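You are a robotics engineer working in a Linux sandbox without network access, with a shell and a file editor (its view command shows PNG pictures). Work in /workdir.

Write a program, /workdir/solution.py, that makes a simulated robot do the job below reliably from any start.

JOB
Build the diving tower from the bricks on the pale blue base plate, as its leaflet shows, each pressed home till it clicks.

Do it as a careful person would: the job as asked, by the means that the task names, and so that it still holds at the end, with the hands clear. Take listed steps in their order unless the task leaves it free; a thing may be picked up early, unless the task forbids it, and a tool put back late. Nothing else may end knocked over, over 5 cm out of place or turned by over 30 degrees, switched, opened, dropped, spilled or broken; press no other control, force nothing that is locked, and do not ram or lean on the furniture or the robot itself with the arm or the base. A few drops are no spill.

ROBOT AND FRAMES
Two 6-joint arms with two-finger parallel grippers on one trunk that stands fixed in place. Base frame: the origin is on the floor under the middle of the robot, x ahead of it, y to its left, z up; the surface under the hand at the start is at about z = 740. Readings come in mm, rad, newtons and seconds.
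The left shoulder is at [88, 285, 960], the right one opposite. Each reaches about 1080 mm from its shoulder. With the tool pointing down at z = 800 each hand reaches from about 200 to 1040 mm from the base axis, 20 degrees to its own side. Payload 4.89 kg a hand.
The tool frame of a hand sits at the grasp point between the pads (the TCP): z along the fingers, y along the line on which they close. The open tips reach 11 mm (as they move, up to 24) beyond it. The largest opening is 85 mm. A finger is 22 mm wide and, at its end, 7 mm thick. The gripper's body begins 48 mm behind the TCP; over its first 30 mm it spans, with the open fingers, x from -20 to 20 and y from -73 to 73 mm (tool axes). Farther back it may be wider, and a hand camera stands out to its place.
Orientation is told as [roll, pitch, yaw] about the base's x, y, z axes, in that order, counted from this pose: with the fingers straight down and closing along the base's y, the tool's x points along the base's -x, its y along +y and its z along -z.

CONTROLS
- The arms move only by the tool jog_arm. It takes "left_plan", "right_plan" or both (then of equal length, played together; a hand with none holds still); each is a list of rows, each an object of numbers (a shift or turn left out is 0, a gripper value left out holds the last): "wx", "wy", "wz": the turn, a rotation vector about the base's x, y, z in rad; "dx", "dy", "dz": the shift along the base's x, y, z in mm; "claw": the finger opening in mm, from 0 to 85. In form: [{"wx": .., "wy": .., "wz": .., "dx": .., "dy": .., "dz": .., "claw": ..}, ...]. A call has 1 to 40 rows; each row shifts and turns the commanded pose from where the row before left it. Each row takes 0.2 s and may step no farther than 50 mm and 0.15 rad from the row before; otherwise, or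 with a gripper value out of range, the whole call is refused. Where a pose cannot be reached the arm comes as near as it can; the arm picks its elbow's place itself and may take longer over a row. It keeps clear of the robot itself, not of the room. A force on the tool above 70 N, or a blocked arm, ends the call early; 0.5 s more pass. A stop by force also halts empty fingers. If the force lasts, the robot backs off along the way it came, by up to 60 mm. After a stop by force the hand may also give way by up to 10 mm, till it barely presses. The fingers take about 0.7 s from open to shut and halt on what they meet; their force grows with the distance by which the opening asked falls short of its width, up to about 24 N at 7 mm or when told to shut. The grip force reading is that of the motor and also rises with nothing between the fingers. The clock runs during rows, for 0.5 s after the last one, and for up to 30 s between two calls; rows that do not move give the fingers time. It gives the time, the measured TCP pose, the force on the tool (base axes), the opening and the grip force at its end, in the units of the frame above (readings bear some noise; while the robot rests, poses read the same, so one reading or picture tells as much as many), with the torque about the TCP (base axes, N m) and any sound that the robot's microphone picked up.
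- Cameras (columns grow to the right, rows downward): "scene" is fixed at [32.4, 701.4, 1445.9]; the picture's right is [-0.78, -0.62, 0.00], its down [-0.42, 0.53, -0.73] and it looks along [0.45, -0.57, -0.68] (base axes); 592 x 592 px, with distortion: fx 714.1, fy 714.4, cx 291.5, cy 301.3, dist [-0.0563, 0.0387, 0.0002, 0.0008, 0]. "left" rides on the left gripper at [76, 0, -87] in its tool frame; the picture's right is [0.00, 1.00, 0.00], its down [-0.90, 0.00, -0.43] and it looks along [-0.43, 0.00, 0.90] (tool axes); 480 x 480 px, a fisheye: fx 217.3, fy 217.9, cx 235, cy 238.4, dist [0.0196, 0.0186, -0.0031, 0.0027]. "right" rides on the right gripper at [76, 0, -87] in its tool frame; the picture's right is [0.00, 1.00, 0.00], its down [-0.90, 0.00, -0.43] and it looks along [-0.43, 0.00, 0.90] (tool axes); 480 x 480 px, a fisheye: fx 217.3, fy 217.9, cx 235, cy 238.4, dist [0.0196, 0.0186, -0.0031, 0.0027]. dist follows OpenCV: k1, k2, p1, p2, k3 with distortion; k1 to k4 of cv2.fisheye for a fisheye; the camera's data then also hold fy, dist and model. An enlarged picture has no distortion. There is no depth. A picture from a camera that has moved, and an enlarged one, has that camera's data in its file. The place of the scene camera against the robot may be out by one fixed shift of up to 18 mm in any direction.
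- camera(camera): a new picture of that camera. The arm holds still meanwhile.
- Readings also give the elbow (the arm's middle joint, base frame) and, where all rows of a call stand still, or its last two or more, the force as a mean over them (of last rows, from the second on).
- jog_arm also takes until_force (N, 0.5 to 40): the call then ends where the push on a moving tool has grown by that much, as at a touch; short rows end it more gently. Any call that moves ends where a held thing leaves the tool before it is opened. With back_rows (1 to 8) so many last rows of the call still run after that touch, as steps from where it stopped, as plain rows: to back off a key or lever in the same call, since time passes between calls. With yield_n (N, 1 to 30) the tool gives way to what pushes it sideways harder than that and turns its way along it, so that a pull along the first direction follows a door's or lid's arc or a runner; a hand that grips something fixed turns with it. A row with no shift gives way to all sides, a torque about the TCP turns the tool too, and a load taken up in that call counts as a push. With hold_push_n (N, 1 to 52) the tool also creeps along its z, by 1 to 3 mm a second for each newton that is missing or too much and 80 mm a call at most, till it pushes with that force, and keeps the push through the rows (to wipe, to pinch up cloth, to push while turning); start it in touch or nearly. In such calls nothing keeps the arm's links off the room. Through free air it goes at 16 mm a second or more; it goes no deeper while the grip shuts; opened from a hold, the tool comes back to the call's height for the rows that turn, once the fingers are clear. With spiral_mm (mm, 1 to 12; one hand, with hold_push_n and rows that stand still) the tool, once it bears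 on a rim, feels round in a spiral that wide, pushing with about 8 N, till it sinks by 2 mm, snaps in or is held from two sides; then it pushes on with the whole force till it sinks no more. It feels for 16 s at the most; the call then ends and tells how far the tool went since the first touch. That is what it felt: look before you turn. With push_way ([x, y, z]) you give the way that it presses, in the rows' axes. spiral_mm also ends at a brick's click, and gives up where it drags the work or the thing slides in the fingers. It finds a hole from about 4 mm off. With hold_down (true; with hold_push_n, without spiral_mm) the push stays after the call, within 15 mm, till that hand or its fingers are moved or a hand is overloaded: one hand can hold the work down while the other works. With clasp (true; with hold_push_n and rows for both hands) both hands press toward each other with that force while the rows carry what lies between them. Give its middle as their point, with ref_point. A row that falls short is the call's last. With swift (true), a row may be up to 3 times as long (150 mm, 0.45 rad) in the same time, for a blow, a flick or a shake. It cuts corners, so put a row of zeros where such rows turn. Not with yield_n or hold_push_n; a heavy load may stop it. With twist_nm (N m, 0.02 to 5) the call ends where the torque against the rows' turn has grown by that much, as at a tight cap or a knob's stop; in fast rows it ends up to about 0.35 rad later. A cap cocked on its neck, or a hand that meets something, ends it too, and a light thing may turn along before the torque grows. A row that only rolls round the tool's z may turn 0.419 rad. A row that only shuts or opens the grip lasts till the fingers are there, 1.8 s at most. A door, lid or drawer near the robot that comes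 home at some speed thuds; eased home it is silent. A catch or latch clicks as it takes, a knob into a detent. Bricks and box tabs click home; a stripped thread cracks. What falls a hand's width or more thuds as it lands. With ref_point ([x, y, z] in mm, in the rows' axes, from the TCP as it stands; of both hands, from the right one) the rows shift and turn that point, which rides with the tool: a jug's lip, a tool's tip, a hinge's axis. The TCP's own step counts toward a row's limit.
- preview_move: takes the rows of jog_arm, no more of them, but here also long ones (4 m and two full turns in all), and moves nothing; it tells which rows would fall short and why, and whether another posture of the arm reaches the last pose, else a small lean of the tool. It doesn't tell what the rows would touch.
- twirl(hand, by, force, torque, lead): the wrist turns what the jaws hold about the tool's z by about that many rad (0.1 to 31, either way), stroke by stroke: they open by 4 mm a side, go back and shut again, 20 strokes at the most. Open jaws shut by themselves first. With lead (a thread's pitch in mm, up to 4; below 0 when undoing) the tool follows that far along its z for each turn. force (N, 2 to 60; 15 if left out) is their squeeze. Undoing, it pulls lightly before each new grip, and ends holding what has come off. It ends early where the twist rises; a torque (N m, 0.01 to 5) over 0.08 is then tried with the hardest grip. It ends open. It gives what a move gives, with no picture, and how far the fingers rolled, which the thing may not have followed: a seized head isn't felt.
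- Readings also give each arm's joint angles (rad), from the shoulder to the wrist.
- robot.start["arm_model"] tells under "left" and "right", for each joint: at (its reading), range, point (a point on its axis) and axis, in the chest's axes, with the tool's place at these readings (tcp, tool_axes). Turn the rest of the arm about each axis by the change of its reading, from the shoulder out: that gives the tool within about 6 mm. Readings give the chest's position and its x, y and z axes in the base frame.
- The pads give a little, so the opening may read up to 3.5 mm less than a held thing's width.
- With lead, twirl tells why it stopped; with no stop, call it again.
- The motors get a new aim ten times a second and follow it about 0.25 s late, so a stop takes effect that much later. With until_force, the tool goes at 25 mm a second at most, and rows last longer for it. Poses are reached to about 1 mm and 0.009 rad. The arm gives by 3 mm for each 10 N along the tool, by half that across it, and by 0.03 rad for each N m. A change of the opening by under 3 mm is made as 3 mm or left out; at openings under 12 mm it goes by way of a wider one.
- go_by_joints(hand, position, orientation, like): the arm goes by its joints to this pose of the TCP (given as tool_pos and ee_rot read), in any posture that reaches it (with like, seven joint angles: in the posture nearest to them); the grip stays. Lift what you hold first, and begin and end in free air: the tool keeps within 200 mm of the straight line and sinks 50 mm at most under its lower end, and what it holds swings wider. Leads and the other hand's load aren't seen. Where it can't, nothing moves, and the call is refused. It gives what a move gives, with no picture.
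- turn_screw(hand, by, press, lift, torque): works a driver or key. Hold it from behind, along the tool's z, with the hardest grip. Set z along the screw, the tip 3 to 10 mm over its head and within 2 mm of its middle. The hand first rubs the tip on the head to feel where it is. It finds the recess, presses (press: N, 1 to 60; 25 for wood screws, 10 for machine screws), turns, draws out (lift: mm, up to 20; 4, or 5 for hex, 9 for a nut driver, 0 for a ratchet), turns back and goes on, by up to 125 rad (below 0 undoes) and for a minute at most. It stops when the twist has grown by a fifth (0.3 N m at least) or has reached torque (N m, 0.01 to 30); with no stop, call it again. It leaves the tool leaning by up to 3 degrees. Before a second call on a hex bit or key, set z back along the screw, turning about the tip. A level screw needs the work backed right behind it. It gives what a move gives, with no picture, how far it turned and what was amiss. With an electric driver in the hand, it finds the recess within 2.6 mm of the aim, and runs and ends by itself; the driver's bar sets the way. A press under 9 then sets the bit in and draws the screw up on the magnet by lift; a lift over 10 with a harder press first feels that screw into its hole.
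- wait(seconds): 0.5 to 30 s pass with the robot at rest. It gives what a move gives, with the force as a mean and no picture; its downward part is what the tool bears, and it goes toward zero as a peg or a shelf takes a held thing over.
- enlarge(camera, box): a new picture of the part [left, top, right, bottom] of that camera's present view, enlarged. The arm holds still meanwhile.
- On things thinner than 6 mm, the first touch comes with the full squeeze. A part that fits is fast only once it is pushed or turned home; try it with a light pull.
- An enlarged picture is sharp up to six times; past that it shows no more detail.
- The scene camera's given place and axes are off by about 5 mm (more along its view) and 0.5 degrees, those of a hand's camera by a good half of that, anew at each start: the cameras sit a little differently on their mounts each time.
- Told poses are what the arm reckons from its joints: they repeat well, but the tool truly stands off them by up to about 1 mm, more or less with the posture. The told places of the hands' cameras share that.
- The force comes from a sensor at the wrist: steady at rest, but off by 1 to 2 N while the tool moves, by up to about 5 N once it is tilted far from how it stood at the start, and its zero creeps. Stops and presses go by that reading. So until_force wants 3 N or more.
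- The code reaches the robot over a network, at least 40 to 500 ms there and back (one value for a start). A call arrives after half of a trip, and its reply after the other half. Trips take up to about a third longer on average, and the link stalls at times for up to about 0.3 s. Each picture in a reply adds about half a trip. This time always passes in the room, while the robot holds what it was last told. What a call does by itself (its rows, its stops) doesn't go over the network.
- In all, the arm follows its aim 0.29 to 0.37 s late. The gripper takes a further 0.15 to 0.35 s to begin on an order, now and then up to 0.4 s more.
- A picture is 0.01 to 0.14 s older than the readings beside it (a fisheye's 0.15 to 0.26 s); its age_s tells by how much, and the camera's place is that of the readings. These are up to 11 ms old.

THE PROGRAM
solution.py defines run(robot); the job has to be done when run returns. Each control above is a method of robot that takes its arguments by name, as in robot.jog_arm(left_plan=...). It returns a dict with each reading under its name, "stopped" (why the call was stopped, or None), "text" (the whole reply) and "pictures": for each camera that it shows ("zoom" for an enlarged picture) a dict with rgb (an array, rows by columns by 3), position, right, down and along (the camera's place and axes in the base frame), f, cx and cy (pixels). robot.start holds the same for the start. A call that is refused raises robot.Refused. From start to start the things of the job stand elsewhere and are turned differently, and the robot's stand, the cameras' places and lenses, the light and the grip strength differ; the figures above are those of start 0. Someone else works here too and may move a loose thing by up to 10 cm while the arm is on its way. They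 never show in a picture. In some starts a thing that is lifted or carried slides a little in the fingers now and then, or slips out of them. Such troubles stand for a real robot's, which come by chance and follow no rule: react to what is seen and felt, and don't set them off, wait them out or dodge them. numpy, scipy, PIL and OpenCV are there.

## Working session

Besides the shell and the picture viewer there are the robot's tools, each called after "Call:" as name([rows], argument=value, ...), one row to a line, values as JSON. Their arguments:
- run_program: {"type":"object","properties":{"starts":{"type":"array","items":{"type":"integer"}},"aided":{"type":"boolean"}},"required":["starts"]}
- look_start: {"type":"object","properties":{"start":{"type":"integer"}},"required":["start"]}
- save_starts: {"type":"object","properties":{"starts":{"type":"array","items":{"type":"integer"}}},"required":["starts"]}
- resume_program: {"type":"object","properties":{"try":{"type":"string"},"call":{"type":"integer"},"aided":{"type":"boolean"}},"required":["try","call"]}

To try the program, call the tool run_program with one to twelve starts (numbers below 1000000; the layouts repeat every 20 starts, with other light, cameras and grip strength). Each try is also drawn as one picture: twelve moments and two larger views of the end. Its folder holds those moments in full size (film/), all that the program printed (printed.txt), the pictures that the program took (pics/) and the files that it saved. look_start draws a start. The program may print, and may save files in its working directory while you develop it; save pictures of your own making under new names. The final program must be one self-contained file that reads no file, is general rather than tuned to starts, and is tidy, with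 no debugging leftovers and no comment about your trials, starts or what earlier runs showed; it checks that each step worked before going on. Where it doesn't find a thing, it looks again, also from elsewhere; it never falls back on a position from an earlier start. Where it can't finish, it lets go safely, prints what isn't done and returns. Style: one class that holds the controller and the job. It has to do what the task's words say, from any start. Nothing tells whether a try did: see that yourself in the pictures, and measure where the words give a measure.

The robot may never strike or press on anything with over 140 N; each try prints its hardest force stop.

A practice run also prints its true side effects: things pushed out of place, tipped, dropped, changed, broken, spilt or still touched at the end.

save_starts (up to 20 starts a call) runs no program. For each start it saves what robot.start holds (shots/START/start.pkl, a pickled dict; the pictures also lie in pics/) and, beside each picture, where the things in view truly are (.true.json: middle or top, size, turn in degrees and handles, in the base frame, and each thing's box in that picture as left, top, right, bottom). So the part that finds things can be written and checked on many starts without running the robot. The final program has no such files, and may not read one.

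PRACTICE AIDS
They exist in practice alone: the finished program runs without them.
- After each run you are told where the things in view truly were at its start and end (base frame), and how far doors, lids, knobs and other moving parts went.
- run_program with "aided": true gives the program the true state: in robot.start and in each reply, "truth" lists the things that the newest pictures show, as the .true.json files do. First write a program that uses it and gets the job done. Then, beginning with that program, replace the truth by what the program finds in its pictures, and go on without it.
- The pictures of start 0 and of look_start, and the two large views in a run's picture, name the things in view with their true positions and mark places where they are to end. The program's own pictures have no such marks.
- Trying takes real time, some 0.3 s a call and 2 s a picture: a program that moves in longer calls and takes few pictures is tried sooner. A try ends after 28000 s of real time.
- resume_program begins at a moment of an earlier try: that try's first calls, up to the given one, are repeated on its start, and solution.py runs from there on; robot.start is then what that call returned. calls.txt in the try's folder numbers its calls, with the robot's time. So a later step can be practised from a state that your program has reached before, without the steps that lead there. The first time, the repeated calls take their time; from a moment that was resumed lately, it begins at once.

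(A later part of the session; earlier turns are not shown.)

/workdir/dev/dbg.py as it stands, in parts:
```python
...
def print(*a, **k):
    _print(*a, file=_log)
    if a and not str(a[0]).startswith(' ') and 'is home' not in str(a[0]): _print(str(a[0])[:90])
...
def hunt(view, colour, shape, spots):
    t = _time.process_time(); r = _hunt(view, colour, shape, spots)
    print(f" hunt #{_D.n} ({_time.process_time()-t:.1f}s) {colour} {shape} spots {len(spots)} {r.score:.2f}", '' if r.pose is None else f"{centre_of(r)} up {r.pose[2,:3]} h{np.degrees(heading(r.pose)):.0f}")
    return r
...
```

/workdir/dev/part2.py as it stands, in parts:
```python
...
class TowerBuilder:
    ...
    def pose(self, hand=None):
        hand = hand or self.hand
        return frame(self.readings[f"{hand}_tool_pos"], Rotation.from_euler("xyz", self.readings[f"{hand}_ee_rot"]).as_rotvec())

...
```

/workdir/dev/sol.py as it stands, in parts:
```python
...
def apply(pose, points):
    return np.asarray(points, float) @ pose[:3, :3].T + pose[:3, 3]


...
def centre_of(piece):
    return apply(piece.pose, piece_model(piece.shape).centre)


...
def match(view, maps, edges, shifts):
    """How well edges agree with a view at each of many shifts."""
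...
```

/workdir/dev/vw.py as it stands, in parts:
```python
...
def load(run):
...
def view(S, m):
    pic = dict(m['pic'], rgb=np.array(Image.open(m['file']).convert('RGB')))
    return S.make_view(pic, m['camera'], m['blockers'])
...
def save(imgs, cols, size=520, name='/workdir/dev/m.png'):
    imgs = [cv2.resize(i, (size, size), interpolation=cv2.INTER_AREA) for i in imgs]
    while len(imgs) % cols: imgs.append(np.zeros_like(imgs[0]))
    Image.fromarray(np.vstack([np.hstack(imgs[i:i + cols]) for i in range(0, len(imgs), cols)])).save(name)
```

Call:
run_program(starts=[32,33,34,36], aided=true)

```text
start 32: the program ran to its end; ended at 203 s after 150 calls; force stops 0; side effects: diving tower is still touched; picture: runs/014_start32/film.png
truly, at the start (base frame, mm): light blue base plate middle [424.0, 178.0, 751.0], turned 180.0 degrees; white two-by-four brick middle [538.0, -287.0, 752.0], turned 86.0 degrees; red two-by-four brick middle [367.0, 332.0, 758.0], turned 117.0 degrees; white two-by-four brick middle [614.0, 28.0, 755.0], turned -131.0 degrees; yellow two-by-six building plate middle [359.0, 426.0, 745.0], turned 33.0 degrees; red two-by-two sloped brick middle [677.0, 360.0, 752.0], turned -78.0 degrees; red two-by-four brick middle [440.0, -60.0, 758.0], turned 43.0 degrees; yellow two-by-six building plate middle [334.0, -7.0, 751.0], turned -36.0 degrees; orange two-by-three building plate middle [579.0, -89.0, 751.0], turned 58.0 degrees; green two-by-two brick middle [301.0, 70.0, 758.0], turned 156.0 degrees; green two-by-two sloped brick middle [399.0, -291.0, 752.0], turned 38.0 degrees; diving tower leaflet middle [769.0, 48.0, 873.0], turned -89.0 degrees; brick work board middle [440.0, 70.0, 743.0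], turned -90.0 degrees; tower staircase middle [575.0, -450.0, 775.0], turned -90.0 degrees
truly, at the end (base frame, mm): light blue base plate middle [424.0, 178.0, 751.0], turned 180.0 degrees; white two-by-four brick middle [498.0, 5.0, 790.0], turned 120.0 degrees; red two-by-four brick middle [367.0, 332.0, 758.0], turned 118.0 degrees; white two-by-four brick middle [614.0, 28.0, 755.0], turned -131.0 degrees; yellow two-by-six building plate middle [359.0, 426.0, 745.0], turned 33.0 degrees; red two-by-two sloped brick middle [677.0, 360.0, 752.0], turned -78.0 degrees; red two-by-four brick middle [421.0, 99.0, 762.0], turned 179.0 degrees; yellow two-by-six building plate middle [334.0, -7.0, 751.0], turned -36.0 degrees; orange two-by-three building plate middle [579.0, -89.0, 751.0], turned 58.0 degrees; green two-by-two brick middle [301.0, 70.0, 758.0], turned 156.0 degrees; green two-by-two sloped brick middle [399.0, -291.0, 752.0], turned 38.0 degrees; brick work board middle [440.0, 70.0, 743.0], turned -90.0 degrees; diving tower leaflet middle [769.0, 48.0, 873.0], turned -89.0 degrees
t to lay a piece on.
Trying anew: there is no free spot to lay a piece on.
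Trying anew: there is no free spot to lay a piece on.
Trying anew: there is no free spot to lay a piece on.
Trying anew: there is no free spot to lay a piece on.
Trying anew: there is no free spot to lay a piece on.
Trying anew: there is no free spot to lay a piece on.
Trying anew: there is no free spot to lay a piece on.
Trying anew: there is no free spot to lay a piece on.
Trying anew: there is no free spot to lay a piece on.
Trying anew: there is no free spot to lay a piece on.
Trying anew: there is no free spot to lay a piece on.
Trying anew: there is no free spot to lay a piece on.
Trying anew: there is no free spot to lay a piece on.
Trying anew: there is no free spot to lay a piece on.
Trying anew: there is no free spot to lay a piece on.
Trying anew: there is no free spot to lay a piece on.
Trying anew: there is no free spot to lay a piece on.
Trying anew: there is no free spot to lay a piece on.
Trying anew: there is no free spot to lay a piece on.
Trying anew: there is no free spot to lay a piece on.
Trying anew: there is no free spot to lay a piece on.
Trying anew: there is no free spot to lay a piece on.
Trying anew: there is no free spot to lay a piece on.
Trying anew: there is no free spot to lay a piece on.
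Trying anew: there is no free spot to lay a piece on.
Trying anew: there is no free spot to lay a piece on.
Trying anew: there is no free spot to lay a piece on.
Trying anew: there is no free spot to lay a piece on.
Trying anew: there is no free spot to lay a piece on.
Trying anew: there is no free spot to lay a piece on.
Trying anew: there is no free spot to lay a piece on.
Trying anew: there is no free spot to lay a piece on.
Trying anew: there is no free spot to lay a piece on.
Trying anew: there is no free spot to lay a piece on.
Trying anew: there is no free spot to lay a piece on.
Trying anew: there is no free spot to lay a piece on.
Trying anew: there is no free spot to lay a piece on.
Trying anew: there is no free spot to lay a piece on.
Trying anew: there is no free spot to lay a piece on.
Trying anew: there is no free spot to lay a piece on.
Trying anew: there is no free spot to lay a piece on.
On the way back: there is no free spot to lay a piece on.
On the way back: there is no free spot to lay a piece on.
On the way back: there is no free spot to lay a piece on.
Not done; still to be set on: white 2x4 brick, red 2x4 brick, white 2x4 brick, yellow 2x6

start 33: the program ran to its end; ended at 1607 s after 1186 calls; force stops 0; side effects: none; picture: runs/014_start33/film.png
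truly, at the start (base frame, mm): light blue base plate middle [462.0, -23.0, 751.0], turned 158.0 degrees; white two-by-four brick middle [359.0, -305.0, 758.0], turned 155.0 degrees; red two-by-four brick middle [470.0, 219.0, 758.0], turned -150.0 degrees; white two-by-four brick middle [604.0, 124.0, 756.0], turned -60.0 degrees; yellow two-by-six building plate middle [279.0, 105.0, 750.0], turned -162.0 degrees; red two-by-two sloped brick middle [606.0, 207.0, 755.0], turned -153.0 degrees; red two-by-four brick middle [352.0, -186.0, 758.0], turned 161.0 degrees; yellow two-by-six building plate middle [315.0, -29.0, 751.0], turned 119.0 degrees; orange two-by-three building plate middle [609.0, -37.0, 749.0], turned -178.0 degrees; green two-by-two brick middle [311.0, 192.0, 758.0], turned -158.0 degrees; green two-by-two sloped brick middle [266.0, -187.0, 752.0], turned -158.0 degrees; diving tower leaflet middle [770.0, 73.0, 873.0], turned -91.0 degrees; brick work board middle [440.0, -30.0, 743.0], turned -90.0 degrees; tower staircase middle [575.0, -550.0, 775.0], turned -90.0 degrees
truly, at the end (base frame, mm): light blue base plate middle [464.0, -18.0, 751.0], turned 157.0 degrees; white two-by-four brick middle [496.0, -66.0, 764.0], turned 157.0 degrees; red two-by-four brick middle [520.0, -7.0, 764.0], turned 157.0 degrees; white two-by-four brick middle [496.0, -66.0, 802.0], turned 157.0 degrees; yellow two-by-six building plate middle [506.0, -1.0, 777.0], turned 157.0 degrees; red two-by-two sloped brick middle [511.0, -72.0, 828.0], turned -23.0 degrees; red two-by-four brick middle [496.0, -66.0, 783.0], turned 157.0 degrees; yellow two-by-six building plate middle [481.0, -60.0, 815.0], turned 157.0 degrees; orange two-by-three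 building plate middle [424.0, 33.0, 758.0], turned 157.0 degrees; green two-by-two brick middle [388.0, -26.0, 768.0], turned 157.0 degrees; green two-by-two sloped brick middle [266.0, -187.0, 752.0], turned -158.0 degrees
tumble failed
tumble failed
tumble failed
tumble failed
Not done; still to be set on: green 2x2 brick, green slope.

start 34: the program ran to its end; ended at 914 s after 740 calls; force stops 0; side effects: none; picture: runs/014_start34/film.png
truly, at the start (base frame, mm): light blue base plate middle [401.0, -80.0, 751.0], turned -89.0 degrees; white two-by-four brick middle [230.0, -293.0, 756.0], turned -180.0 degrees; red two-by-four brick middle [328.0, 218.0, 758.0], turned -51.0 degrees; white two-by-four brick middle [512.0, -15.0, 758.0], turned 118.0 degrees; yellow two-by-six building plate middle [445.0, 278.0, 745.0], turned 94.0 degrees; red two-by-two sloped brick middle [565.0, 180.0, 752.0], turned 173.0 degrees; red two-by-four brick middle [266.0, -144.0, 758.0], turned -156.0 degrees; yellow two-by-six building plate middle [282.0, -34.0, 751.0], turned 88.0 degrees; orange two-by-three building plate middle [488.0, -390.0, 750.0], turned -108.0 degrees; green two-by-two brick middle [514.0, 264.0, 752.0], turned 0.0 degrees; green two-by-two sloped brick middle [337.0, -324.0, 758.0], turned 94.0 degrees; diving tower leaflet middle [712.0, -58.0, 873.0], turned -86.0 degrees; tower staircase middle [525.0, -600.0, 775.0], turned -90.0 degrees; brick work board middle [390.0, -80.0, 743.0], turned -90.0 degrees; water chute middle [688.0, -667.0, 788.0], turned -90.0 degrees; beaded lane line middle [625.0, -675.0, 763.0], turned -90.0 degrees
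truly, at the end (base frame, mm): light blue base plate middle [398.0, -79.0, 751.0], turned -88.0 degrees; white two-by-four brick middle [367.0, -128.0, 802.0], turned -88.0 degrees; red two-by-four brick middle [367.0, -128.0, 783.0], turned -88.0 degrees; white two-by-four brick middle [367.0, -128.0, 764.0], turned -88.0 degrees; yellow two-by-six building plate middle [367.0, -112.0, 815.0], turned 92.0 degrees; red two-by-two sloped brick middle [368.0, -144.0, 828.0], turned -88.0 degrees; red two-by-four brick middle [431.0, -126.0, 764.0], turned 92.0 degrees; yellow two-by-six building plate middle [431.0, -110.0, 777.0], turned 92.0 degrees; orange two-by-three building plate middle [428.0, -22.0, 758.0], turned -88.0 degrees; green two-by-two brick middle [364.0, -16.0, 764.0], turned -88.0 degrees; green two-by-two sloped brick middle [364.0, -16.0, 783.0], turned -88.0 degrees
tumble failed
tumble failed
tumble failed
Trying anew: the yellow 2x6 plate isn't where it was last seen.
Trying anew: the red 2x4 brick slipped out of the fingers.
The diving tower is built.

start 36: the program ran to its end; ended at 2389 s after 1488 calls; force stops 0; side effects: none; picture: runs/014_start36/film.png
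truly, at the start (base frame, mm): light blue base plate middle [401.0, -30.0, 751.0], turned -89.0 degrees; white two-by-four brick middle [246.0, -94.0, 758.0], turned -20.0 degrees; red two-by-four brick middle [220.0, 4.0, 755.0], turned -102.0 degrees; white two-by-four brick middle [532.0, 82.0, 758.0], turned 31.0 degrees; yellow two-by-six building plate middle [442.0, 284.0, 750.0], turned -98.0 degrees; red two-by-two sloped brick middle [536.0, -43.0, 758.0], turned -27.0 degrees; red two-by-four brick middle [280.0, -238.0, 758.0], turned -11.0 degrees; yellow two-by-six building plate middle [344.0, -304.0, 751.0], turned -21.0 degrees; orange two-by-three building plate middle [456.0, -159.0, 751.0], turned -20.0 degrees; green two-by-two brick middle [289.0, 309.0, 752.0], turned -112.0 degrees; green two-by-two sloped brick middle [300.0, 7.0, 758.0], turned -13.0 degrees; diving tower leaflet middle [726.0, -124.0, 873.0], turned -90.0 degrees; water chute middle [688.0, -617.0, 788.0], turned -90.0 degrees; tower staircase middle [525.0, -550.0, 775.0], turned -90.0 degrees; wooden parts holder middle [660.0, -625.0, 784.0], turned -90.0 degrees; beaded lane line middle [625.0, -625.0, 763.0], turned -90.0 degrees
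truly, at the end (base frame, mm): light blue base plate middle [400.0, -31.0, 751.0], turned -88.0 degrees; white two-by-four brick middle [370.0, -80.0, 803.0], turned -88.0 degrees; red two-by-four brick middle [369.0, -80.0, 783.0], turned -88.0 degrees; white two-by-four brick middle [369.0, -80.0, 764.0], turned -88.0 degrees; yellow two-by-six building plate middle [369.0, -64.0, 815.0], turned 92.0 degrees; red two-by-two sloped brick middle [370.0, -96.0, 828.0], turned -88.0 degrees; red two-by-four brick middle [433.0, -78.0, 764.0], turned 92.0 degrees; yellow two-by-six building plate middle [433.0, -62.0, 777.0], turned -88.0 degrees; orange two-by-three building plate middle [430.0, 26.0, 758.0], turned -88.0 degrees; green two-by-two brick middle [490.0, 90.0, 758.0], turned 120.0 degrees; green two-by-two sloped brick middle [303.0, 5.0, 758.0], turned -13.0 degrees
tumble failed
Trying anew: the white 2x4 brick isn't where it was last seen.
Trying anew: the green 2x2 brick isn't seen to sit well in the hand.
Trying anew: the green 2x2 brick isn't seen to sit well in the hand.
Not done; still to be set on: green 2x2 brick, green slope.
```

```bash
cd /workdir && for s in 32 33 34 36; do echo "=== $s"; grep -E "TUMBLED|tumble failed" runs/014_start$s/log.txt | cut -c1-150; done; echo; grep -v "^   jog" runs/014_start32/log.txt | sed -n '18,60p' | cut -c1-170; grep -c "reaches" runs/014_start*/log.txt
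```

```text
=== 32
 TUMBLED white 2x4 brick [512.  -23.1 779.8] [ 0.9 -0.  -0.3]
tumble failed red slope AttributeError("'NoneType' object has no attribute 'hand'")
tumble failed orange 2x3 plate AttributeError("'NoneType' object has no attribute 'hand'")
tumble failed green slope AttributeError("'NoneType' object has no attribute 'hand'")
 TUMBLED red 2x4 brick [421.6  97.2 765.9] [ 0. -1.  0.]
=== 33
tumble failed white 2x4 brick AttributeError("'NoneType' object has no attribute 'hand'")
tumble failed red 2x4 brick RuntimeError("the red 2x4 brick isn't where it was last seen")
tumble failed yellow 2x6 plate RuntimeError('the fingers met something beside the yellow 2x6 plate')
tumble failed red slope AttributeError("'NoneType' object has no attribute 'pose'")
 TUMBLED green 2x2 brick [504.4  95.9 761.9] [ 1.  0. -0.]
=== 34
tumble failed white 2x4 brick AttributeError("'NoneType' object has no attribute 'hand'")
 TUMBLED red 2x4 brick [ 489.7 -159.5  781.2] [ 0.9  0.  -0.3]
 TUMBLED yellow 2x6 plate [399.9  40.4 791.6] [ 0.9  0.  -0.3]
tumble failed red slope AttributeError("'NoneType' object has no attribute 'hand'")
tumble failed green 2x2 brick AttributeError("'NoneType' object has no attribute 'hand'")
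=== 36
 TUMBLED white 2x4 brick [310.6  89.7 762.4] [ 0. -1.  0.]
 TUMBLED red 2x4 brick [310.5 -71.2 779.5] [ 0.9 -0.  -0.3]
tumble failed yellow 2x6 plate RuntimeError("the yellow 2x6 plate isn't where it was last seen")
 TUMBLED red slope [445.1 128.5 761.8] [-0. -1. -0.]
 TUMBLED green 2x2 brick [ 400.2 -191.6  762.2] [ 1. -0. -0.]

 choose_end #50 (3.9s): [422.2 176.8 746.8] h179.8 t0.1
 measure #51 (0.1s): white 2x4 brick 0.88 [ 537.4 -285.5  740.4] h85.9 t0.2 moved 3.22
 measure #52 (0.0s): white 2x4 brick 0.87 [ 537.5 -285.2  740.5] h85.8 t0.2 moved 0.32
 measure #53 (0.0s): white 2x4 brick 0.73 [ 537.1 -285.8  775.1] h85.9 t0.3 moved 0.92
 track_held #53 (0.0s): [ -3.7   0.1 -31.6] h-179.9 t37.0
 reaches #53 (0.0s): NO right [358.  107.9 789. ] h150.2 t72.9 right hand would fall short: row 16, 17, 18, 19 (row 16: the arm would meet the other arm; short by 18.0 mm
 put_aside #53 (1.3s): done
 TUMBLED white 2x4 brick [512.  -23.1 779.8] [ 0.9 -0.  -0.3]
  TRUTH [('white four bri', [496.0, 5.0, 758.0], 120.0, 180), ('white four bri', [614.0, 28.0, 755.0], -131.0, 6), ('red four brick', [440.0, -60.0, 758.0], 43.0, 0), ('o
 hunt #66 (9.1s) white 2x4 brick spots 9177 0.67 [613.   27.4 753.7] up [ 0.1 -0.1  1. ] h-131
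 hunt #67 (0.6s) white 2x4 brick spots 24 0.94 [612.9  27.5 754.4] up [-0.1 -0.1 -1. ] h135
 note #67 (0.0s): white 2x4 brick [613.8  27.5 763.9] h134.8 t174.5 0.94
 hunt #68 (9.2s) white 2x4 brick spots 9329 0.71 [495.2   0.1 758.7] up [ 0.1 -0.  -1. ] h139
 hunt #69 (0.7s) white 2x4 brick spots 144 0.68 [498.7   4.3 747.2] up [-0.  0. -1.] h170
 note #69 (0.0s): white 2x4 brick [498.8   4.2 756.8] h170.4 t178.9 0.68
 search_near #69 (24.1s): done
tumble failed red slope AttributeError("'NoneType' object has no attribute 'hand'")
tumble failed orange 2x3 plate AttributeError("'NoneType' object has no attribute 'hand'")
 reaches #69 (0.0s): NO left [ 383.5 -301.7  769. ] h37.0 t44.7 left hand would fall short: row 16, 17 (row 16: the arm would meet the other arm; short by 25.0 mm and 0.0
 reaches #69 (0.0s): NO left [ 377.2 -306.5  765.8] h-143.3 t59.6 left hand would fall short: row 13, 14 (row 13: the arm would meet the other arm; short by 89.0 mm and 0
 reaches #69 (0.0s): NO left [ 382.3 -303.1  778.7] h36.9 t52.2 left hand would fall short: row 16, 17 (row 16: the arm would meet the other arm; short by 50.0 mm and 0.0
 reaches #69 (0.0s): NO left [ 373.9 -309.2  769.8] h37.2 t37.3 left hand would fall short: row 17 (row 17: the arm would meet the other arm; short by 34.0 mm and 0.0 rad
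tumble failed green slope AttributeError("'NoneType' object has no attribute 'hand'")
 measure #70 (0.1s): red 2x4 brick 0.87 [440.  -59.7 746.9] h43.1 t0.4 moved 4.50
 measure #71 (0.0s): red 2x4 brick 0.87 [440.  -60.4 746.6] h43.1 t0.3 moved 0.80
 measure #72 (0.0s): red 2x4 brick 0.82 [439.7 -60.2 781.9] h43.1 t0.5 moved 0.59
 track_held #72 (0.0s): [  8.8   0.1 -22.4] h90.1 t44.8
 put_aside #72 (0.9s): done
 TUMBLED red 2x4 brick [421.6  97.2 765.9] [ 0. -1.  0.]
  TRUTH [('white four bri', [496.0, 5.0, 758.0], 120.0, 180), ('red four brick', [421.0, 99.0, 762.0], 179.0, 90), ('yellow six bui', [334.0, -7.0, 751.0], -36.0, 0), ('g
 hunt #84 (10.3s) red 2x4 brick spots 9370 0.64 [419.7 100.4 761.5] up [-0.  1.  0.] h-1
 hunt #85 (0.8s) red 2x4 brick spots 144 0.72 [419.4 100.4 763.4] up [-0.  1.  0.] h-2
 note #85 (0.0s): red 2x4 brick [419.6 110.  763.2] h-1.6 t89.2 0.72
 search_near #85 (15.7s): done
 plan #85 (1.1s): white 2x4 brick left grip [ 0.  12.7  0.5] h90.0 t134.9 open 77.5 cost 198.9
 measure #86 (1.6s): white 2x4 brick 0.69 [499.5   6.1 763.1] h-59.2 t159.0 moved 14.57
 plan #86 (0.9s): white 2x4 brick left grip [ 0.  10.5  7.6] h90.0 t114.3 open 77.5 cost 167.5
 measure #87 (0.0s): white 2x4 brick 0.69 [497.4   5.2 764.9] h-59.0 t162.1 moved 3.33
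 measure #88 (0.1s): white 2x4 brick 0.64 [499.9   6.3 798.9] h-59.4 t170.7 moved 5.78
 track_held #88 (0.1s): [ 11.3  -0.1 -12. ] h-89.7 t122.9
Trying anew: there is no free spot to lay a piece on.
Trying anew: there is no free spot to lay a piece on.
Trying anew: there is no free spot to lay a piece on.
runs/014_start32/log.txt:5
runs/014_start33/log.txt:0
runs/014_start34/log.txt:71
runs/014_start36/log.txt:27
```

```bash
cd /workdir && cat > /tmp/a.py <<'EOF'
import sys; sys.path.insert(0,'/workdir/dev')
import vw, sol as S, numpy as np
V=vw.load('014_start32'); W=vw.load('014_start34');X=vw.load('014_start36')
ims=[vw.view(S,V[n]).rgb for n in (68,69,85,86,87,88)]
vw.save(ims,3,480)
EOF
python3 /tmp/a.py; for s in 33 34 36; do echo == $s; grep -E "TUMBLED|hunt|^Try" runs/014_start$s/log.txt | cut -c1-130 | head -36; done
```

```text
== 33
 TUMBLED green 2x2 brick [504.4  95.9 761.9] [ 1.  0. -0.]
 hunt #44 (6.7s) green 2x2 brick spots 9554 0.00 
 hunt #45 (6.6s) green 2x2 brick spots 9812 0.00 
 hunt #46 (6.0s) green 2x2 brick spots 9615 0.54 [504.9  94.7 754.8] up [-0.  1.  0.] h60
 hunt #47 (0.6s) green 2x2 brick spots 144 0.74 [503.3  95.  759.7] up [-0.  1. -0.] h60
== 34
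 TUMBLED red 2x4 brick [ 489.7 -159.5  781.2] [ 0.9  0.  -0.3]
 hunt #45 (10.1s) red 2x4 brick spots 10069 0.84 [ 487.9 -191.6  759.4] up [-0.  0. -1.] h-119
 hunt #46 (0.7s) red 2x4 brick spots 144 0.95 [ 487.9 -191.4  760.3] up [ 0. -0. -1.] h-86
 TUMBLED yellow 2x6 plate [399.9  40.4 791.6] [ 0.9  0.  -0.3]
 hunt #60 (5.4s) yellow 2x6 plate spots 9888 0.73 [403.6   4.4 752.6] up [-0.1 -0.2 -1. ] h-72
 hunt #61 (0.4s) yellow 2x6 plate spots 157 0.63 [402.7   5.1 750.5] up [ 0.1  0.  -1. ] h27
Trying anew: the yellow 2x6 plate isn't where it was last seen.
 hunt #73 (5.5s) yellow 2x6 plate spots 9895 0.85 [420.8  57.  745.4] up [-0.   0.2 -1. ] h-114
 hunt #74 (0.5s) yellow 2x6 plate spots 144 0.83 [421.5  57.3 742.8] up [ 0.  -0.2 -1. ] h46
 hunt #150 (9.8s) red 2x4 brick spots 9862 0.64 [305.  -16.3 764.9] up [-0.   0.1 -1. ] h-156
 hunt #151 (0.7s) red 2x4 brick spots 144 0.91 [306.7 -17.1 761.1] up [ 0. -0. -1.] h-84
 hunt #175 (10.5s) red 2x4 brick spots 9731 0.69 [584.2  24.4 754.7] up [ 0.  1. -0.] h120
 hunt #176 (0.8s) red 2x4 brick spots 144 0.75 [584.3  24.5 754.9] up [0. 1. 0.] h-60
Trying anew: the red 2x4 brick slipped out of the fingers.
== 36
 TUMBLED white 2x4 brick [310.6  89.7 762.4] [ 0. -1.  0.]
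 hunt #52 (9.7s) white 2x4 brick spots 9694 0.41 [396.5  64.1 764.3] up [-0.1  1.  -0.1] h-5
 hunt #53 (0.7s) white 2x4 brick spots 162 0.56 [402.   61.1 750.2] up [ 0.1  1.  -0.1] h-171
 hunt #54 (9.4s) white 2x4 brick spots 9709 0.58 [309.8  89.1 763.3] up [-0.  1.  0.] h149
 hunt #55 (0.8s) white 2x4 brick spots 144 0.79 [310.   89.4 762.6] up [0. 1. 0.] h150
 TUMBLED red 2x4 brick [310.5 -71.2 779.5] [ 0.9 -0.  -0.3]
 hunt #71 (10.6s) red 2x4 brick spots 9779 0.89 [ 309.9 -105.   759.2] up [ 0. -0. -1.] h-172
 hunt #72 (0.8s) red 2x4 brick spots 144 0.94 [ 309.5 -104.6  761.1] up [-0. -0. -1.] h-33
 TUMBLED red slope [445.1 128.5 761.8] [-0. -1. -0.]
 hunt #86 (12.2s) red slope spots 9543 0.74 [445.2 127.8 757.4] up [-0. -1. -0.] h-1
 hunt #87 (0.8s) red slope spots 144 0.85 [444.4 127.9 761.1] up [ 0. -1. -0.] h-1
 TUMBLED green 2x2 brick [ 400.2 -191.6  762.2] [ 1. -0. -0.]
 hunt #98 (6.0s) green 2x2 brick spots 9180 0.61 [ 401.  -192.   759.4] up [-0.  1.  0.] h120
 hunt #99 (0.5s) green 2x2 brick spots 144 0.75 [ 400.3 -191.9  761.5] up [-0.  1. -0.] h120
Trying anew: the white 2x4 brick isn't where it was last seen.
Trying anew: the green 2x2 brick isn't seen to sit well in the hand.
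Trying anew: the green 2x2 brick isn't seen to sit well in the hand.
```

View /workdir/dev/m.png

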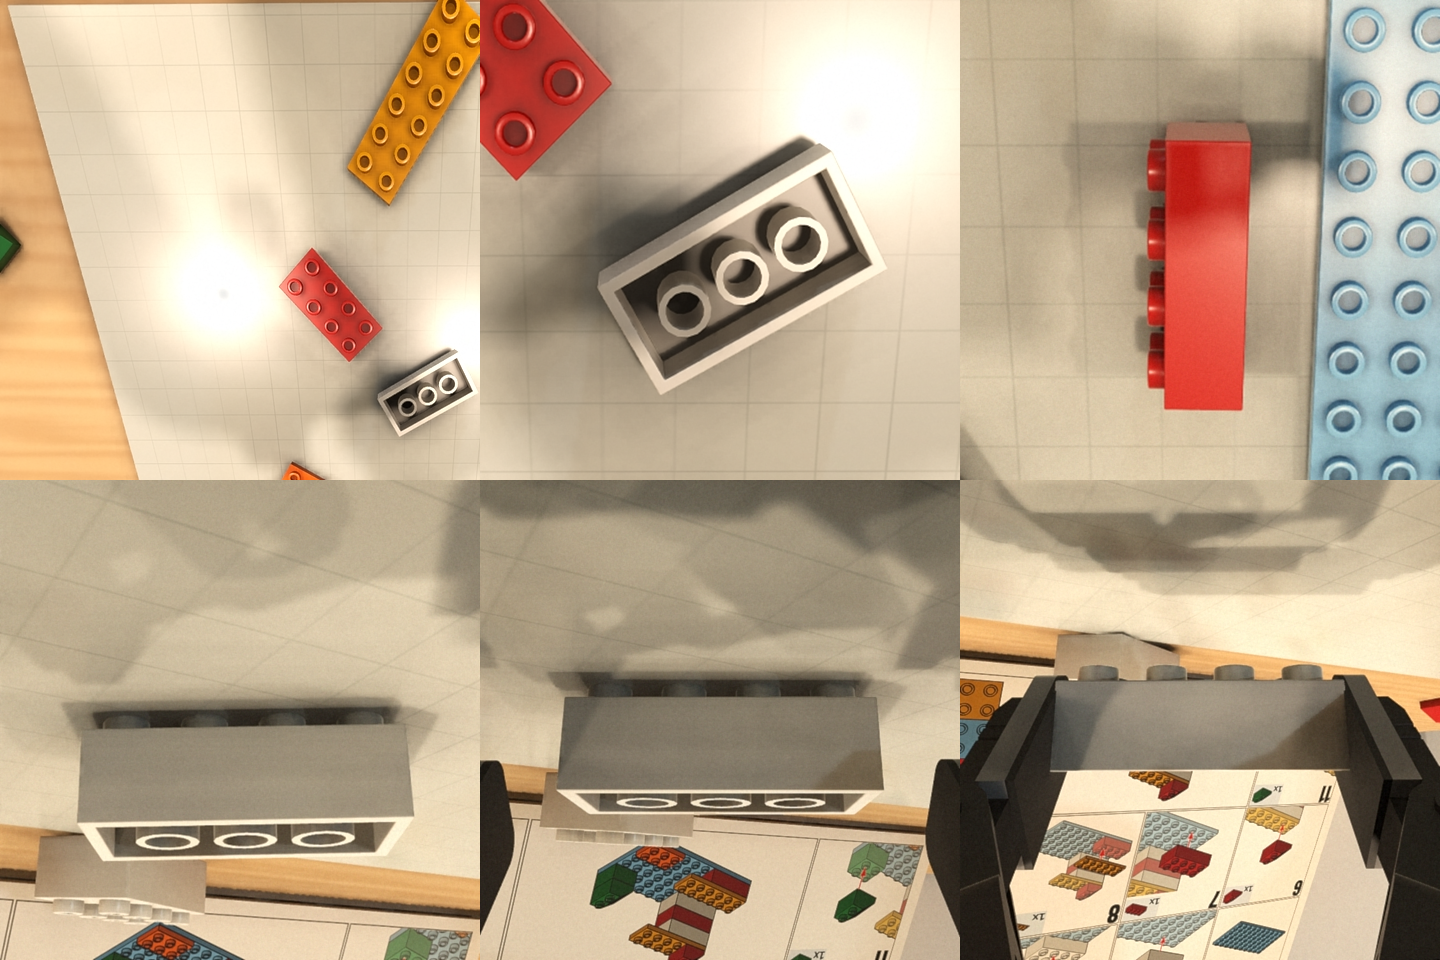

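```bash
cd /workdir && cat > /tmp/a.py <<'EOF'
import sys; sys.path.insert(0,'/workdir/dev')
import vw, sol as S, numpy as np, cv2
from itertools import product
np.set_printoptions(precision=2,suppress=True,linewidth=200)
ims=[]
for run,n,col,shape,c in (('014_start32',69,'white','2x4 brick',(497,5,746)),('014_start34',46,'red','2x4 brick',(488,-191,746)),('014_start34',74,'yellow','2x6 plate',(421,57,742)),('014_start34',61,'yellow','2x6 plate',(403,5,746))):
    v=vw.view(S,vw.load(run)[n]); st=np.arange(-10,11,2.5)
    r=S.hunt(v,col,shape,np.array(list(product(st,st,(0,))))+c)
    print(r.score,S.centre_of(r),r.pose[2,:3])
    xs=np.arange(-50,50,0.1); ys=np.arange(-20,20,0.1)
    P=np.stack(np.broadcast_arrays(xs[None],ys[:,None],0),-1)
    im=cv2.remap(v.rgb,v.pixels(S.apply(r.pose,P)).astype(np.float32),None,cv2.INTER_CUBIC)
    g=im.astype(float).sum(-1)
    prof=g[:,480:520].mean(1); d=np.abs(np.gradient(cv2.GaussianBlur(prof[:,None],(0,0),1.5)[:,0]))
    pk=[i for i in range(3,len(d)-3) if d[i]==d[i-3:i+4].max() and d[i]>0.2*d.max()]
    print(' y edges',ys[pk])
    prof=g[190:210].mean(0); d=np.abs(np.gradient(cv2.GaussianBlur(prof[:,None],(0,0),1.5)[:,0]))
    pk=[i for i in range(3,len(d)-3) if d[i]==d[i-3:i+4].max() and d[i]>0.2*d.max()]
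    print(' x edges',xs[pk])
    ims.append(im)
from PIL import Image
Image.fromarray(cv2.resize(np.vstack(ims),None,fx=.6,fy=.6)).save('/workdir/dev/m.png')
EOF
python3 /tmp/a.py
```

```text
0.9370987306526408 [496.11   4.58 759.97] [-0.  0. -1.]
 y edges [-15.8 -12.9  -8.5  -6.4  -4.6   4.6   6.4   9.7  12.9  15.7  18.8]
 x edges [-29.1 -27.6 -25.9 -22.7 -20.8 -11.5  -9.7  -6.6  -4.8   4.5   6.3   9.3  11.2  20.6  22.4  26.9  28.9  31.8]
0.9538789796119336 [ 487.92 -191.39  760.35] [ 0. -0. -1.]
 y edges [-19.7 -19.1 -15.8 -12.9  -6.3  -4.5   4.7   6.4   7.9  13.   15.8]
 x edges [-31.9 -29.  -22.5 -20.8 -11.4  -9.6  -6.5  -4.7   4.7   6.5   9.6  11.4  20.7  22.5  28.8  31.9]
0.8260378575243735 [421.48  57.26 742.83] [-0.05  0.19 -0.98]
 y edges [-19.3 -15.9 -14.2  -8.5  -6.6   3.7   5.4   6.5  12.2  12.8  15.6  17.   18.4]
 x edges [-47.5 -45.5 -40.8 -39.  -37.5 -29.9 -28.  -26.3 -24.5 -22.7 -21.5 -13.5 -11.7 -10.2  -8.2  -6.4  -5.4   2.9   4.7   5.9   8.2  10.1  10.9  19.4  21.2  22.1  24.8  26.6  27.3  36.   37.8  38.5  44.7
  47.4  48.3  49.6]
0.6299361500420931 [402.68   5.07 750.53] [-0.09 -0.04 -0.99]
 y edges [-15.8 -14.8 -12.   -5.6  -4.9  -3.8  -3.2   6.7   8.6  14.3  15.8  18.9]
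 x edges [-47.5 -44.9 -44.2 -37.6 -35.9 -26.5 -24.6 -21.  -19.1 -10.1  -7.9  -4.3  -2.4   6.4   8.5  12.2  14.   23.1  24.8  28.6  30.5  39.3  41.2  46.4  47.9]
```

View /workdir/dev/m.png

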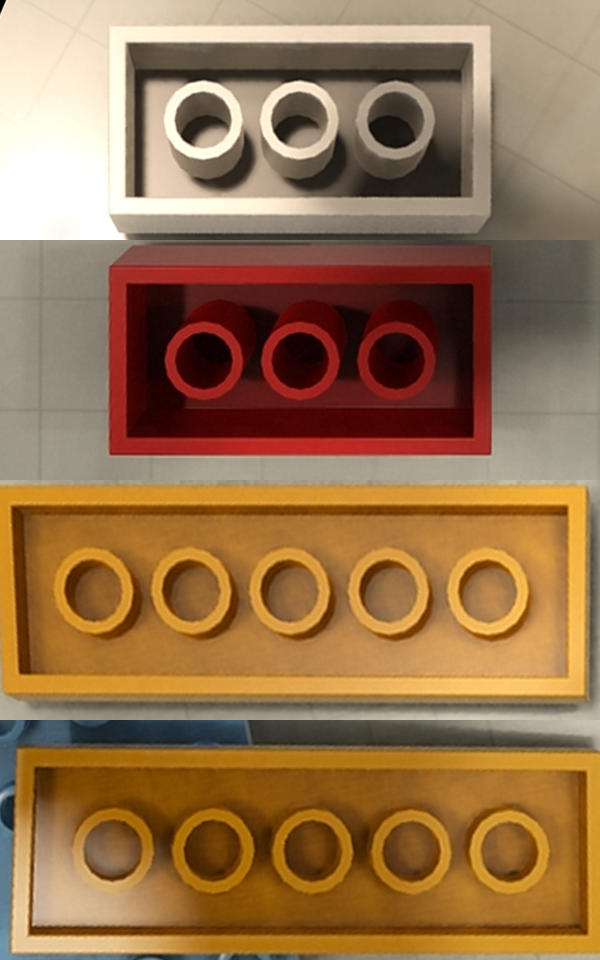

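```bash
cd /workdir && awk '/orange 2x3 plate is home/{f=1} f' runs/014_start33/log.txt | grep -v "^   jog" | cut -c1-150 | head -52; echo; awk '/orange 2x3 plate is home/{f=1} f' runs/014_start36/log.txt | grep -v "^   jog" | cut -c1-150 | head -36
```

```text
The orange 2x3 plate is home.
 plan #143 (0.3s): green 2x2 brick right grip [ 0.  11.7 24.5] h90.0 t53.5 open 45.5 cost 105.7
 measure #144 (0.2s): green 2x2 brick 0.64 [496.7 100.4 761. ] h59.5 t89.6 moved 2.62
 plan #144 (0.1s): green 2x2 brick right grip [ 0.  13.3 23.1] h90.0 t59.8 open 45.5 cost 103.5
 measure #145 (0.1s): green 2x2 brick 0.62 [496.4 100.6 761.2] h59.5 t89.6 moved 0.42
 measure #146 (2.0s): green 2x2 brick 0.50 [496.  100.8 796.9] h58.8 t89.4 moved 0.67
 track_held #146 (2.0s): [ 14.1   0.1 -22.3] h-90.5 t59.7
 note #146 (0.0s): green 2x2 brick [ 369.9 -141.4  749.9] h-150.0 t0.1 0.00
 put_aside #146 (0.6s): done
 plan #146 (0.0s): green 2x2 brick right grip [ 0.   0.  31.3] h90.0 t0.0 open 45.5 cost 0.0
 measure #147 (2.0s): green 2x2 brick 0.60 [ 369.8 -140.9  749.7] h-149.6 t0.7 moved 0.75
 plan #147 (0.0s): green 2x2 brick right grip [ 0.   0.  31.3] h90.0 t0.0 open 45.5 cost 0.0
 measure #148 (1.8s): green 2x2 brick 0.58 [ 369.8 -141.   749.9] h-149.7 t0.6 moved 0.38
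 measure #149 (1.9s): green 2x2 brick 0.49 [ 370.3 -141.8  785. ] h-149.9 t1.2 moved 1.45
 track_held #149 (1.9s): [  0.8   0.1 -31.5] h-90.5 t1.0
 measure #150 (1.9s): green 2x2 brick 0.48 [388.3 -26.7 778.1] h-112.4 t0.6 moved 0.22
 track_held #150 (1.9s): [  0.8   0.2 -31.5] h-90.3 t0.6
 track_tower #151 (2.8s): 0.52 [459.5 -21.4 746.6] h157.9 t0.2 OFF -0.24 -0.02 25.03 rot [ 0.1  0.7 -0.3] apart 0.41
 measure #152 (1.7s): green 2x2 brick 0.48 [388.1 -26.6 761.3] h-111.8 t0.6 moved 0.46
 track_held #152 (1.7s): [  0.6   0.3 -31.3] h-90.2 t0.8
 track_tower #153 (2.7s): 0.50 [459.6 -21.5 746.2] h157.7 t0.2 OFF -0.16 -0.24 8.58 rot [-0.3  0.7  0.5] apart 0.49
  PRESS 10 -0.20 -0.14 7.98 -0.29 0.69 0.49 tip 8.0 sank 5.3 click False
 measure #154 (1.9s): green 2x2 brick 0.58 [387.6 -26.8 760.6] h-111.9 t1.4 moved 5.60
 track_tower #155 (0.2s): 0.55 [459.8 -21.1 746.3] h157.7 t0.0 OFF 0.64 -0.60 7.91 rot [-1.4  0.4  0.4] apart 1.03
  PRESS 10 top sank 0.0 click False
 press_from_above #155 (0.1s): done
 measure #156 (2.0s): green 2x2 brick 0.56 [385.5 -28.9 760.3] h-111.7 t0.4 moved 3.29
 track_tower #157 (0.2s): 0.59 [459.7 -21.  746. ] h157.8 t0.2 OFF 3.32 -1.76 7.66 rot [0.4 0.4 0.5] apart 4.10
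 plan #157 (0.0s): green 2x2 brick right grip [ 0.   0.  31.3] h90.0 t0.0 open 45.5 cost 0.0
 measure #158 (1.9s): green 2x2 brick 0.56 [385.4 -28.7 760.3] h-111.7 t0.6 moved 0.29
 plan #158 (0.0s): green 2x2 brick right grip [ 0.   0.  31.3] h90.0 t0.0 open 45.5 cost 0.0
 measure #159 (1.8s): green 2x2 brick 0.58 [385.2 -28.6 760.5] h-111.8 t1.5 moved 0.81
 measure #160 (1.9s): green 2x2 brick 0.51 [385.9 -29.3 795.5] h-111.8 t0.8 moved 0.72
 track_held #160 (1.9s): [  1.    0.1 -31.4] h-90.2 t0.7
 measure #161 (1.7s): green 2x2 brick 0.48 [388.5 -26.3 777.7] h-112.2 t0.3 moved 0.25
 track_held #161 (1.7s): [  1.    0.1 -31.6] h-90.2 t0.4
 track_tower #162 (2.8s): 0.53 [459.8 -21.1 746.8] h157.8 t0.2 OFF -0.17 0.03 24.51 rot [-0.4  0.2 -0. ] apart 0.27
 measure #163 (1.9s): green 2x2 brick 0.47 [388.2 -26.1 761.3] h-112.6 t0.7 moved 0.78
 track_held #163 (1.9s): [  0.6   0.2 -31.1] h-90.6 t0.6
 track_tower #164 (2.7s): 0.52 [460.  -21.3 746.4] h157.7 t0.3 OFF -0.30 -0.54 8.42 rot [-0.6 -0.2 -0.3] apart 0.77
 measure #165 (1.9s): green 2x2 brick 0.49 [389.  -26.2 761.1] h-112.0 t1.0 moved 0.89
 track_held #165 (1.9s): [  1.    0.3 -31.5] h-90.0 t0.6
 track_tower #166 (2.8s): 0.51 [460.  -21.3 746.5] h157.7 t0.2 OFF -0.50 0.26 8.23 rot [0.4 1.  0.3] apart 0.71
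 measure #167 (1.9s): green 2x2 brick 0.48 [388.9 -26.5 760.9] h-112.0 t0.1 moved 0.20
 track_held #167 (1.9s): [  1.    0.3 -31.6] h-90.0 t0.6
 track_tower #168 (2.5s): 0.51 [460.1 -21.3 746.3] h157.7 t0.2 OFF -0.05 0.16 8.18 rot [-0.   0.1  0.3] apart 0.29
  PRESS 10 -0.05 0.16 7.98 -0.00 0.08 0.34 tip 8.3 sank 5.5 click False
 measure #169 (1.8s): green 2x2 brick 0.55 [387.8 -27.1 760.5] h-112.2 t1.3 moved 5.98
 track_tower #170 (0.2s): 0.56 [460.  -21.2 746.5] h157.7 t0.1 OFF 0.87 -0.54 7.62 rot [-1.3  0.4  0.1] apart 1.06
  PRESS 10 top sank 0.1 click False
 press_from_above #170 (0.1s): done
 measure #171 (2.0s): green 2x2 brick 0.55 [385.3 -28.8 760.4] h-112.2 t0.4 moved 3.39

The orange 2x3 plate is home.
 plan #212 (0.1s): green 2x2 brick left grip [ 0.  11.5 24.7] h90.0 t52.6 open 45.5 cost 101.8
 measure #213 (0.2s): green 2x2 brick 0.61 [ 392.8 -196.1  761.8] h120.2 t90.3 moved 1.21
 plan #213 (0.1s): green 2x2 brick left grip [ 0.  11.6 24.6] h90.0 t53.1 open 45.5 cost 101.4
 measure #214 (0.1s): green 2x2 brick 0.61 [ 393.1 -195.9  761.9] h120.0 t90.3 moved 0.41
 measure #215 (1.9s): green 2x2 brick 0.48 [ 393.3 -195.4  797.4] h120.9 t90.4 moved 0.87
 track_held #215 (1.9s): [ 11.8   0.  -23.6] h-89.6 t52.8
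 note #215 (0.0s): green 2x2 brick [486.   93.6 751.3] h0.2 t0.3 0.00
 put_aside #215 (1.6s): done
 plan #215 (0.1s): green 2x2 brick left grip [ 0.   0.  31.3] h90.0 t0.0 open 45.5 cost 0.5
 measure #216 (1.9s): green 2x2 brick 0.60 [486.2  92.7 750.8] h0.3 t1.4 moved 1.31
 plan #216 (0.1s): green 2x2 brick left grip [ 0.   0.  31.3] h90.0 t0.0 open 45.5 cost 0.5
 measure #217 (0.1s): green 2x2 brick 0.62 [485.9  92.7 750.5] h0.2 t1.1 moved 0.61
 measure #218 (1.7s): green 2x2 brick 0.56 [485.7  92.9 785.3] h0.5 t0.4 moved 1.07
 track_held #218 (1.7s): [  0.2  -0.  -31.3] h-90.1 t1.1
 measure #219 (1.7s): green 2x2 brick 0.49 [361.3  35.8 777.9] h-177.9 t0.4 moved 0.24
 track_held #219 (1.7s): [  0.3  -0.  -31.4] h-89.9 t1.1
 track_tower #220 (0.3s): 0.72 [395.3 -26.9 747.1] h92.0 t0.6 OFF 0.08 0.26 24.46 rot [0.2 0.4 0.1] apart 0.20
 measure #221 (1.8s): green 2x2 brick 0.48 [360.8  36.2 761.7] h-178.6 t2.1 moved 0.75
 track_held #221 (1.8s): [  0.1  -0.2 -31.3] h-90.6 t1.3
 track_tower #222 (0.2s): 0.69 [395.6 -27.  747. ] h91.9 t0.5 OFF 0.75 -0.25 8.39 rot [-0.4 -1.6 -0.5] apart 0.93
 measure #223 (1.8s): green 2x2 brick 0.50 [361.5  35.6 760.9] h-177.9 t0.4 moved 0.20
 track_held #223 (1.8s): [  0.   -0.2 -31.2] h-90.6 t1.2
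 track_tower #224 (0.2s): 0.69 [395.5 -26.8 746.8] h91.9 t0.6 OFF -0.06 0.55 7.73 rot [-0.3  0.1  0.1] apart 0.67
 measure #225 (1.8s): green 2x2 brick 0.49 [361.4  37.  761.4] h-177.5 t0.2 moved 0.70
 track_held #225 (1.8s): [ -0.3   0.1 -30.8] h-90.1 t0.8
 track_tower #226 (0.2s): 0.71 [395.5 -26.8 746.9] h92.0 t0.6 OFF 0.02 -0.83 8.14 rot [-0.5  0.5  0.5] apart 1.04
 measure #227 (1.7s): green 2x2 brick 0.48 [361.5  35.3 760.9] h-178.4 t0.9 moved 0.81
 track_held #227 (1.7s): [  0.1  -0.2 -31.3] h-90.6 t1.2
 track_tower #228 (0.2s): 0.70 [395.6 -26.9 746.8] h92.0 t0.5 OFF 0.10 0.79 7.78 rot [ 0.2 -0.3 -0.4] apart 0.87
 measure #229 (1.8s): green 2x2 brick 0.49 [361.3  36.6 761.2] h-178.2 t0.6 moved 0.53
 track_held #229 (1.8s): [ -0.2  -0.  -31. ] h-90.3 t1.0
 track_tower #230 (0.2s): 0.68 [395.6 -26.8 746.8] h91.9 t0.5 OFF 0.27 -0.44 8.13 rot [ 0.1 -0.1 -0.1] apart 0.59
  PRESS 10 0.37 -0.45 8.13 0.11 -0.10 -0.12 tip 7.7 sank 0.5 click False
 measure #231 (2.0s): green 2x2 brick 0.59 [360.6  36.8 760.8] h-177.9 t2.1 moved 1.18
 track_tower #232 (0.2s): 0.71 [395.3 -26.9 746.7] h91.9 t0.6 OFF 0.72 -0.77 7.54 rot [-2.2  0.6  0.2] apart 1.07
```

```bash
cd /workdir && cat > /tmp/f.py <<'EOF'
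import re,glob,numpy as np,collections
D=collections.defaultdict(list)
for f in glob.glob('runs/012_*/printed.txt')+glob.glob('runs/009_*/printed.txt'):
    L=open(f).read().split('\n')
    for i,l in enumerate(L[:-1]):
        m=re.match(r' measure #\d+.*?: (\w+) (.*?) ([\d.]+) \[',l)
        if m:
            kind='held' if 'track_held' in L[i+1] else 'seat' if 'track_tower' in L[i+1] else 'loose'
            D[kind,m[1],m[2]].append(float(m[3]))
for k in sorted(D): print(k,len(D[k]),np.sort(D[k])[:4],np.median(D[k]))
EOF
python3 /tmp/f.py
```

```text
('held', 'green', '2x2 brick') 34 [0.73 0.73 0.73 0.73] 0.78
('held', 'green', 'slope') 39 [0.68 0.68 0.69 0.69] 0.73
('held', 'orange', '2x3 plate') 31 [0.75 0.75 0.76 0.76] 0.79
('held', 'red', '2x4 brick') 105 [0.55 0.57 0.57 0.59] 0.76
('held', 'red', 'slope') 40 [0.63 0.64 0.66 0.67] 0.73
('held', 'white', '2x4 brick') 103 [0.68 0.69 0.69 0.69] 0.73
('held', 'yellow', '2x6 plate') 102 [0.62 0.63 0.67 0.67] 0.72
('loose', 'green', '2x2 brick') 17 [0.83 0.84 0.84 0.85] 0.87
('loose', 'green', 'slope') 22 [0.8  0.85 0.85 0.86] 0.89
('loose', 'orange', '2x3 plate') 20 [0.81 0.83 0.85 0.86] 0.88
('loose', 'red', '2x4 brick') 54 [0.78 0.78 0.8  0.8 ] 0.85
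('loose', 'red', 'slope') 29 [0.74 0.81 0.82 0.84] 0.9
('loose', 'white', '2x4 brick') 51 [0.76 0.76 0.76 0.78] 0.85
('loose', 'yellow', '2x6 plate') 71 [0.63 0.73 0.74 0.76] 0.82
('seat', 'green', '2x2 brick') 10 [0.81 0.85 0.85 0.86] 0.88
('seat', 'green', 'slope') 10 [0.81 0.82 0.84 0.84] 0.85
('seat', 'orange', '2x3 plate') 16 [0.84 0.84 0.85 0.85] 0.87
('seat', 'red', '2x4 brick') 23 [0.77 0.79 0.8  0.8 ] 0.82
('seat', 'red', 'slope') 11 [0.74 0.81 0.84 0.86] 0.87
('seat', 'white', '2x4 brick') 27 [0.77 0.77 0.77 0.78] 0.83
('seat', 'yellow', '2x6 plate') 29 [0.72 0.73 0.73 0.74] 0.78
```

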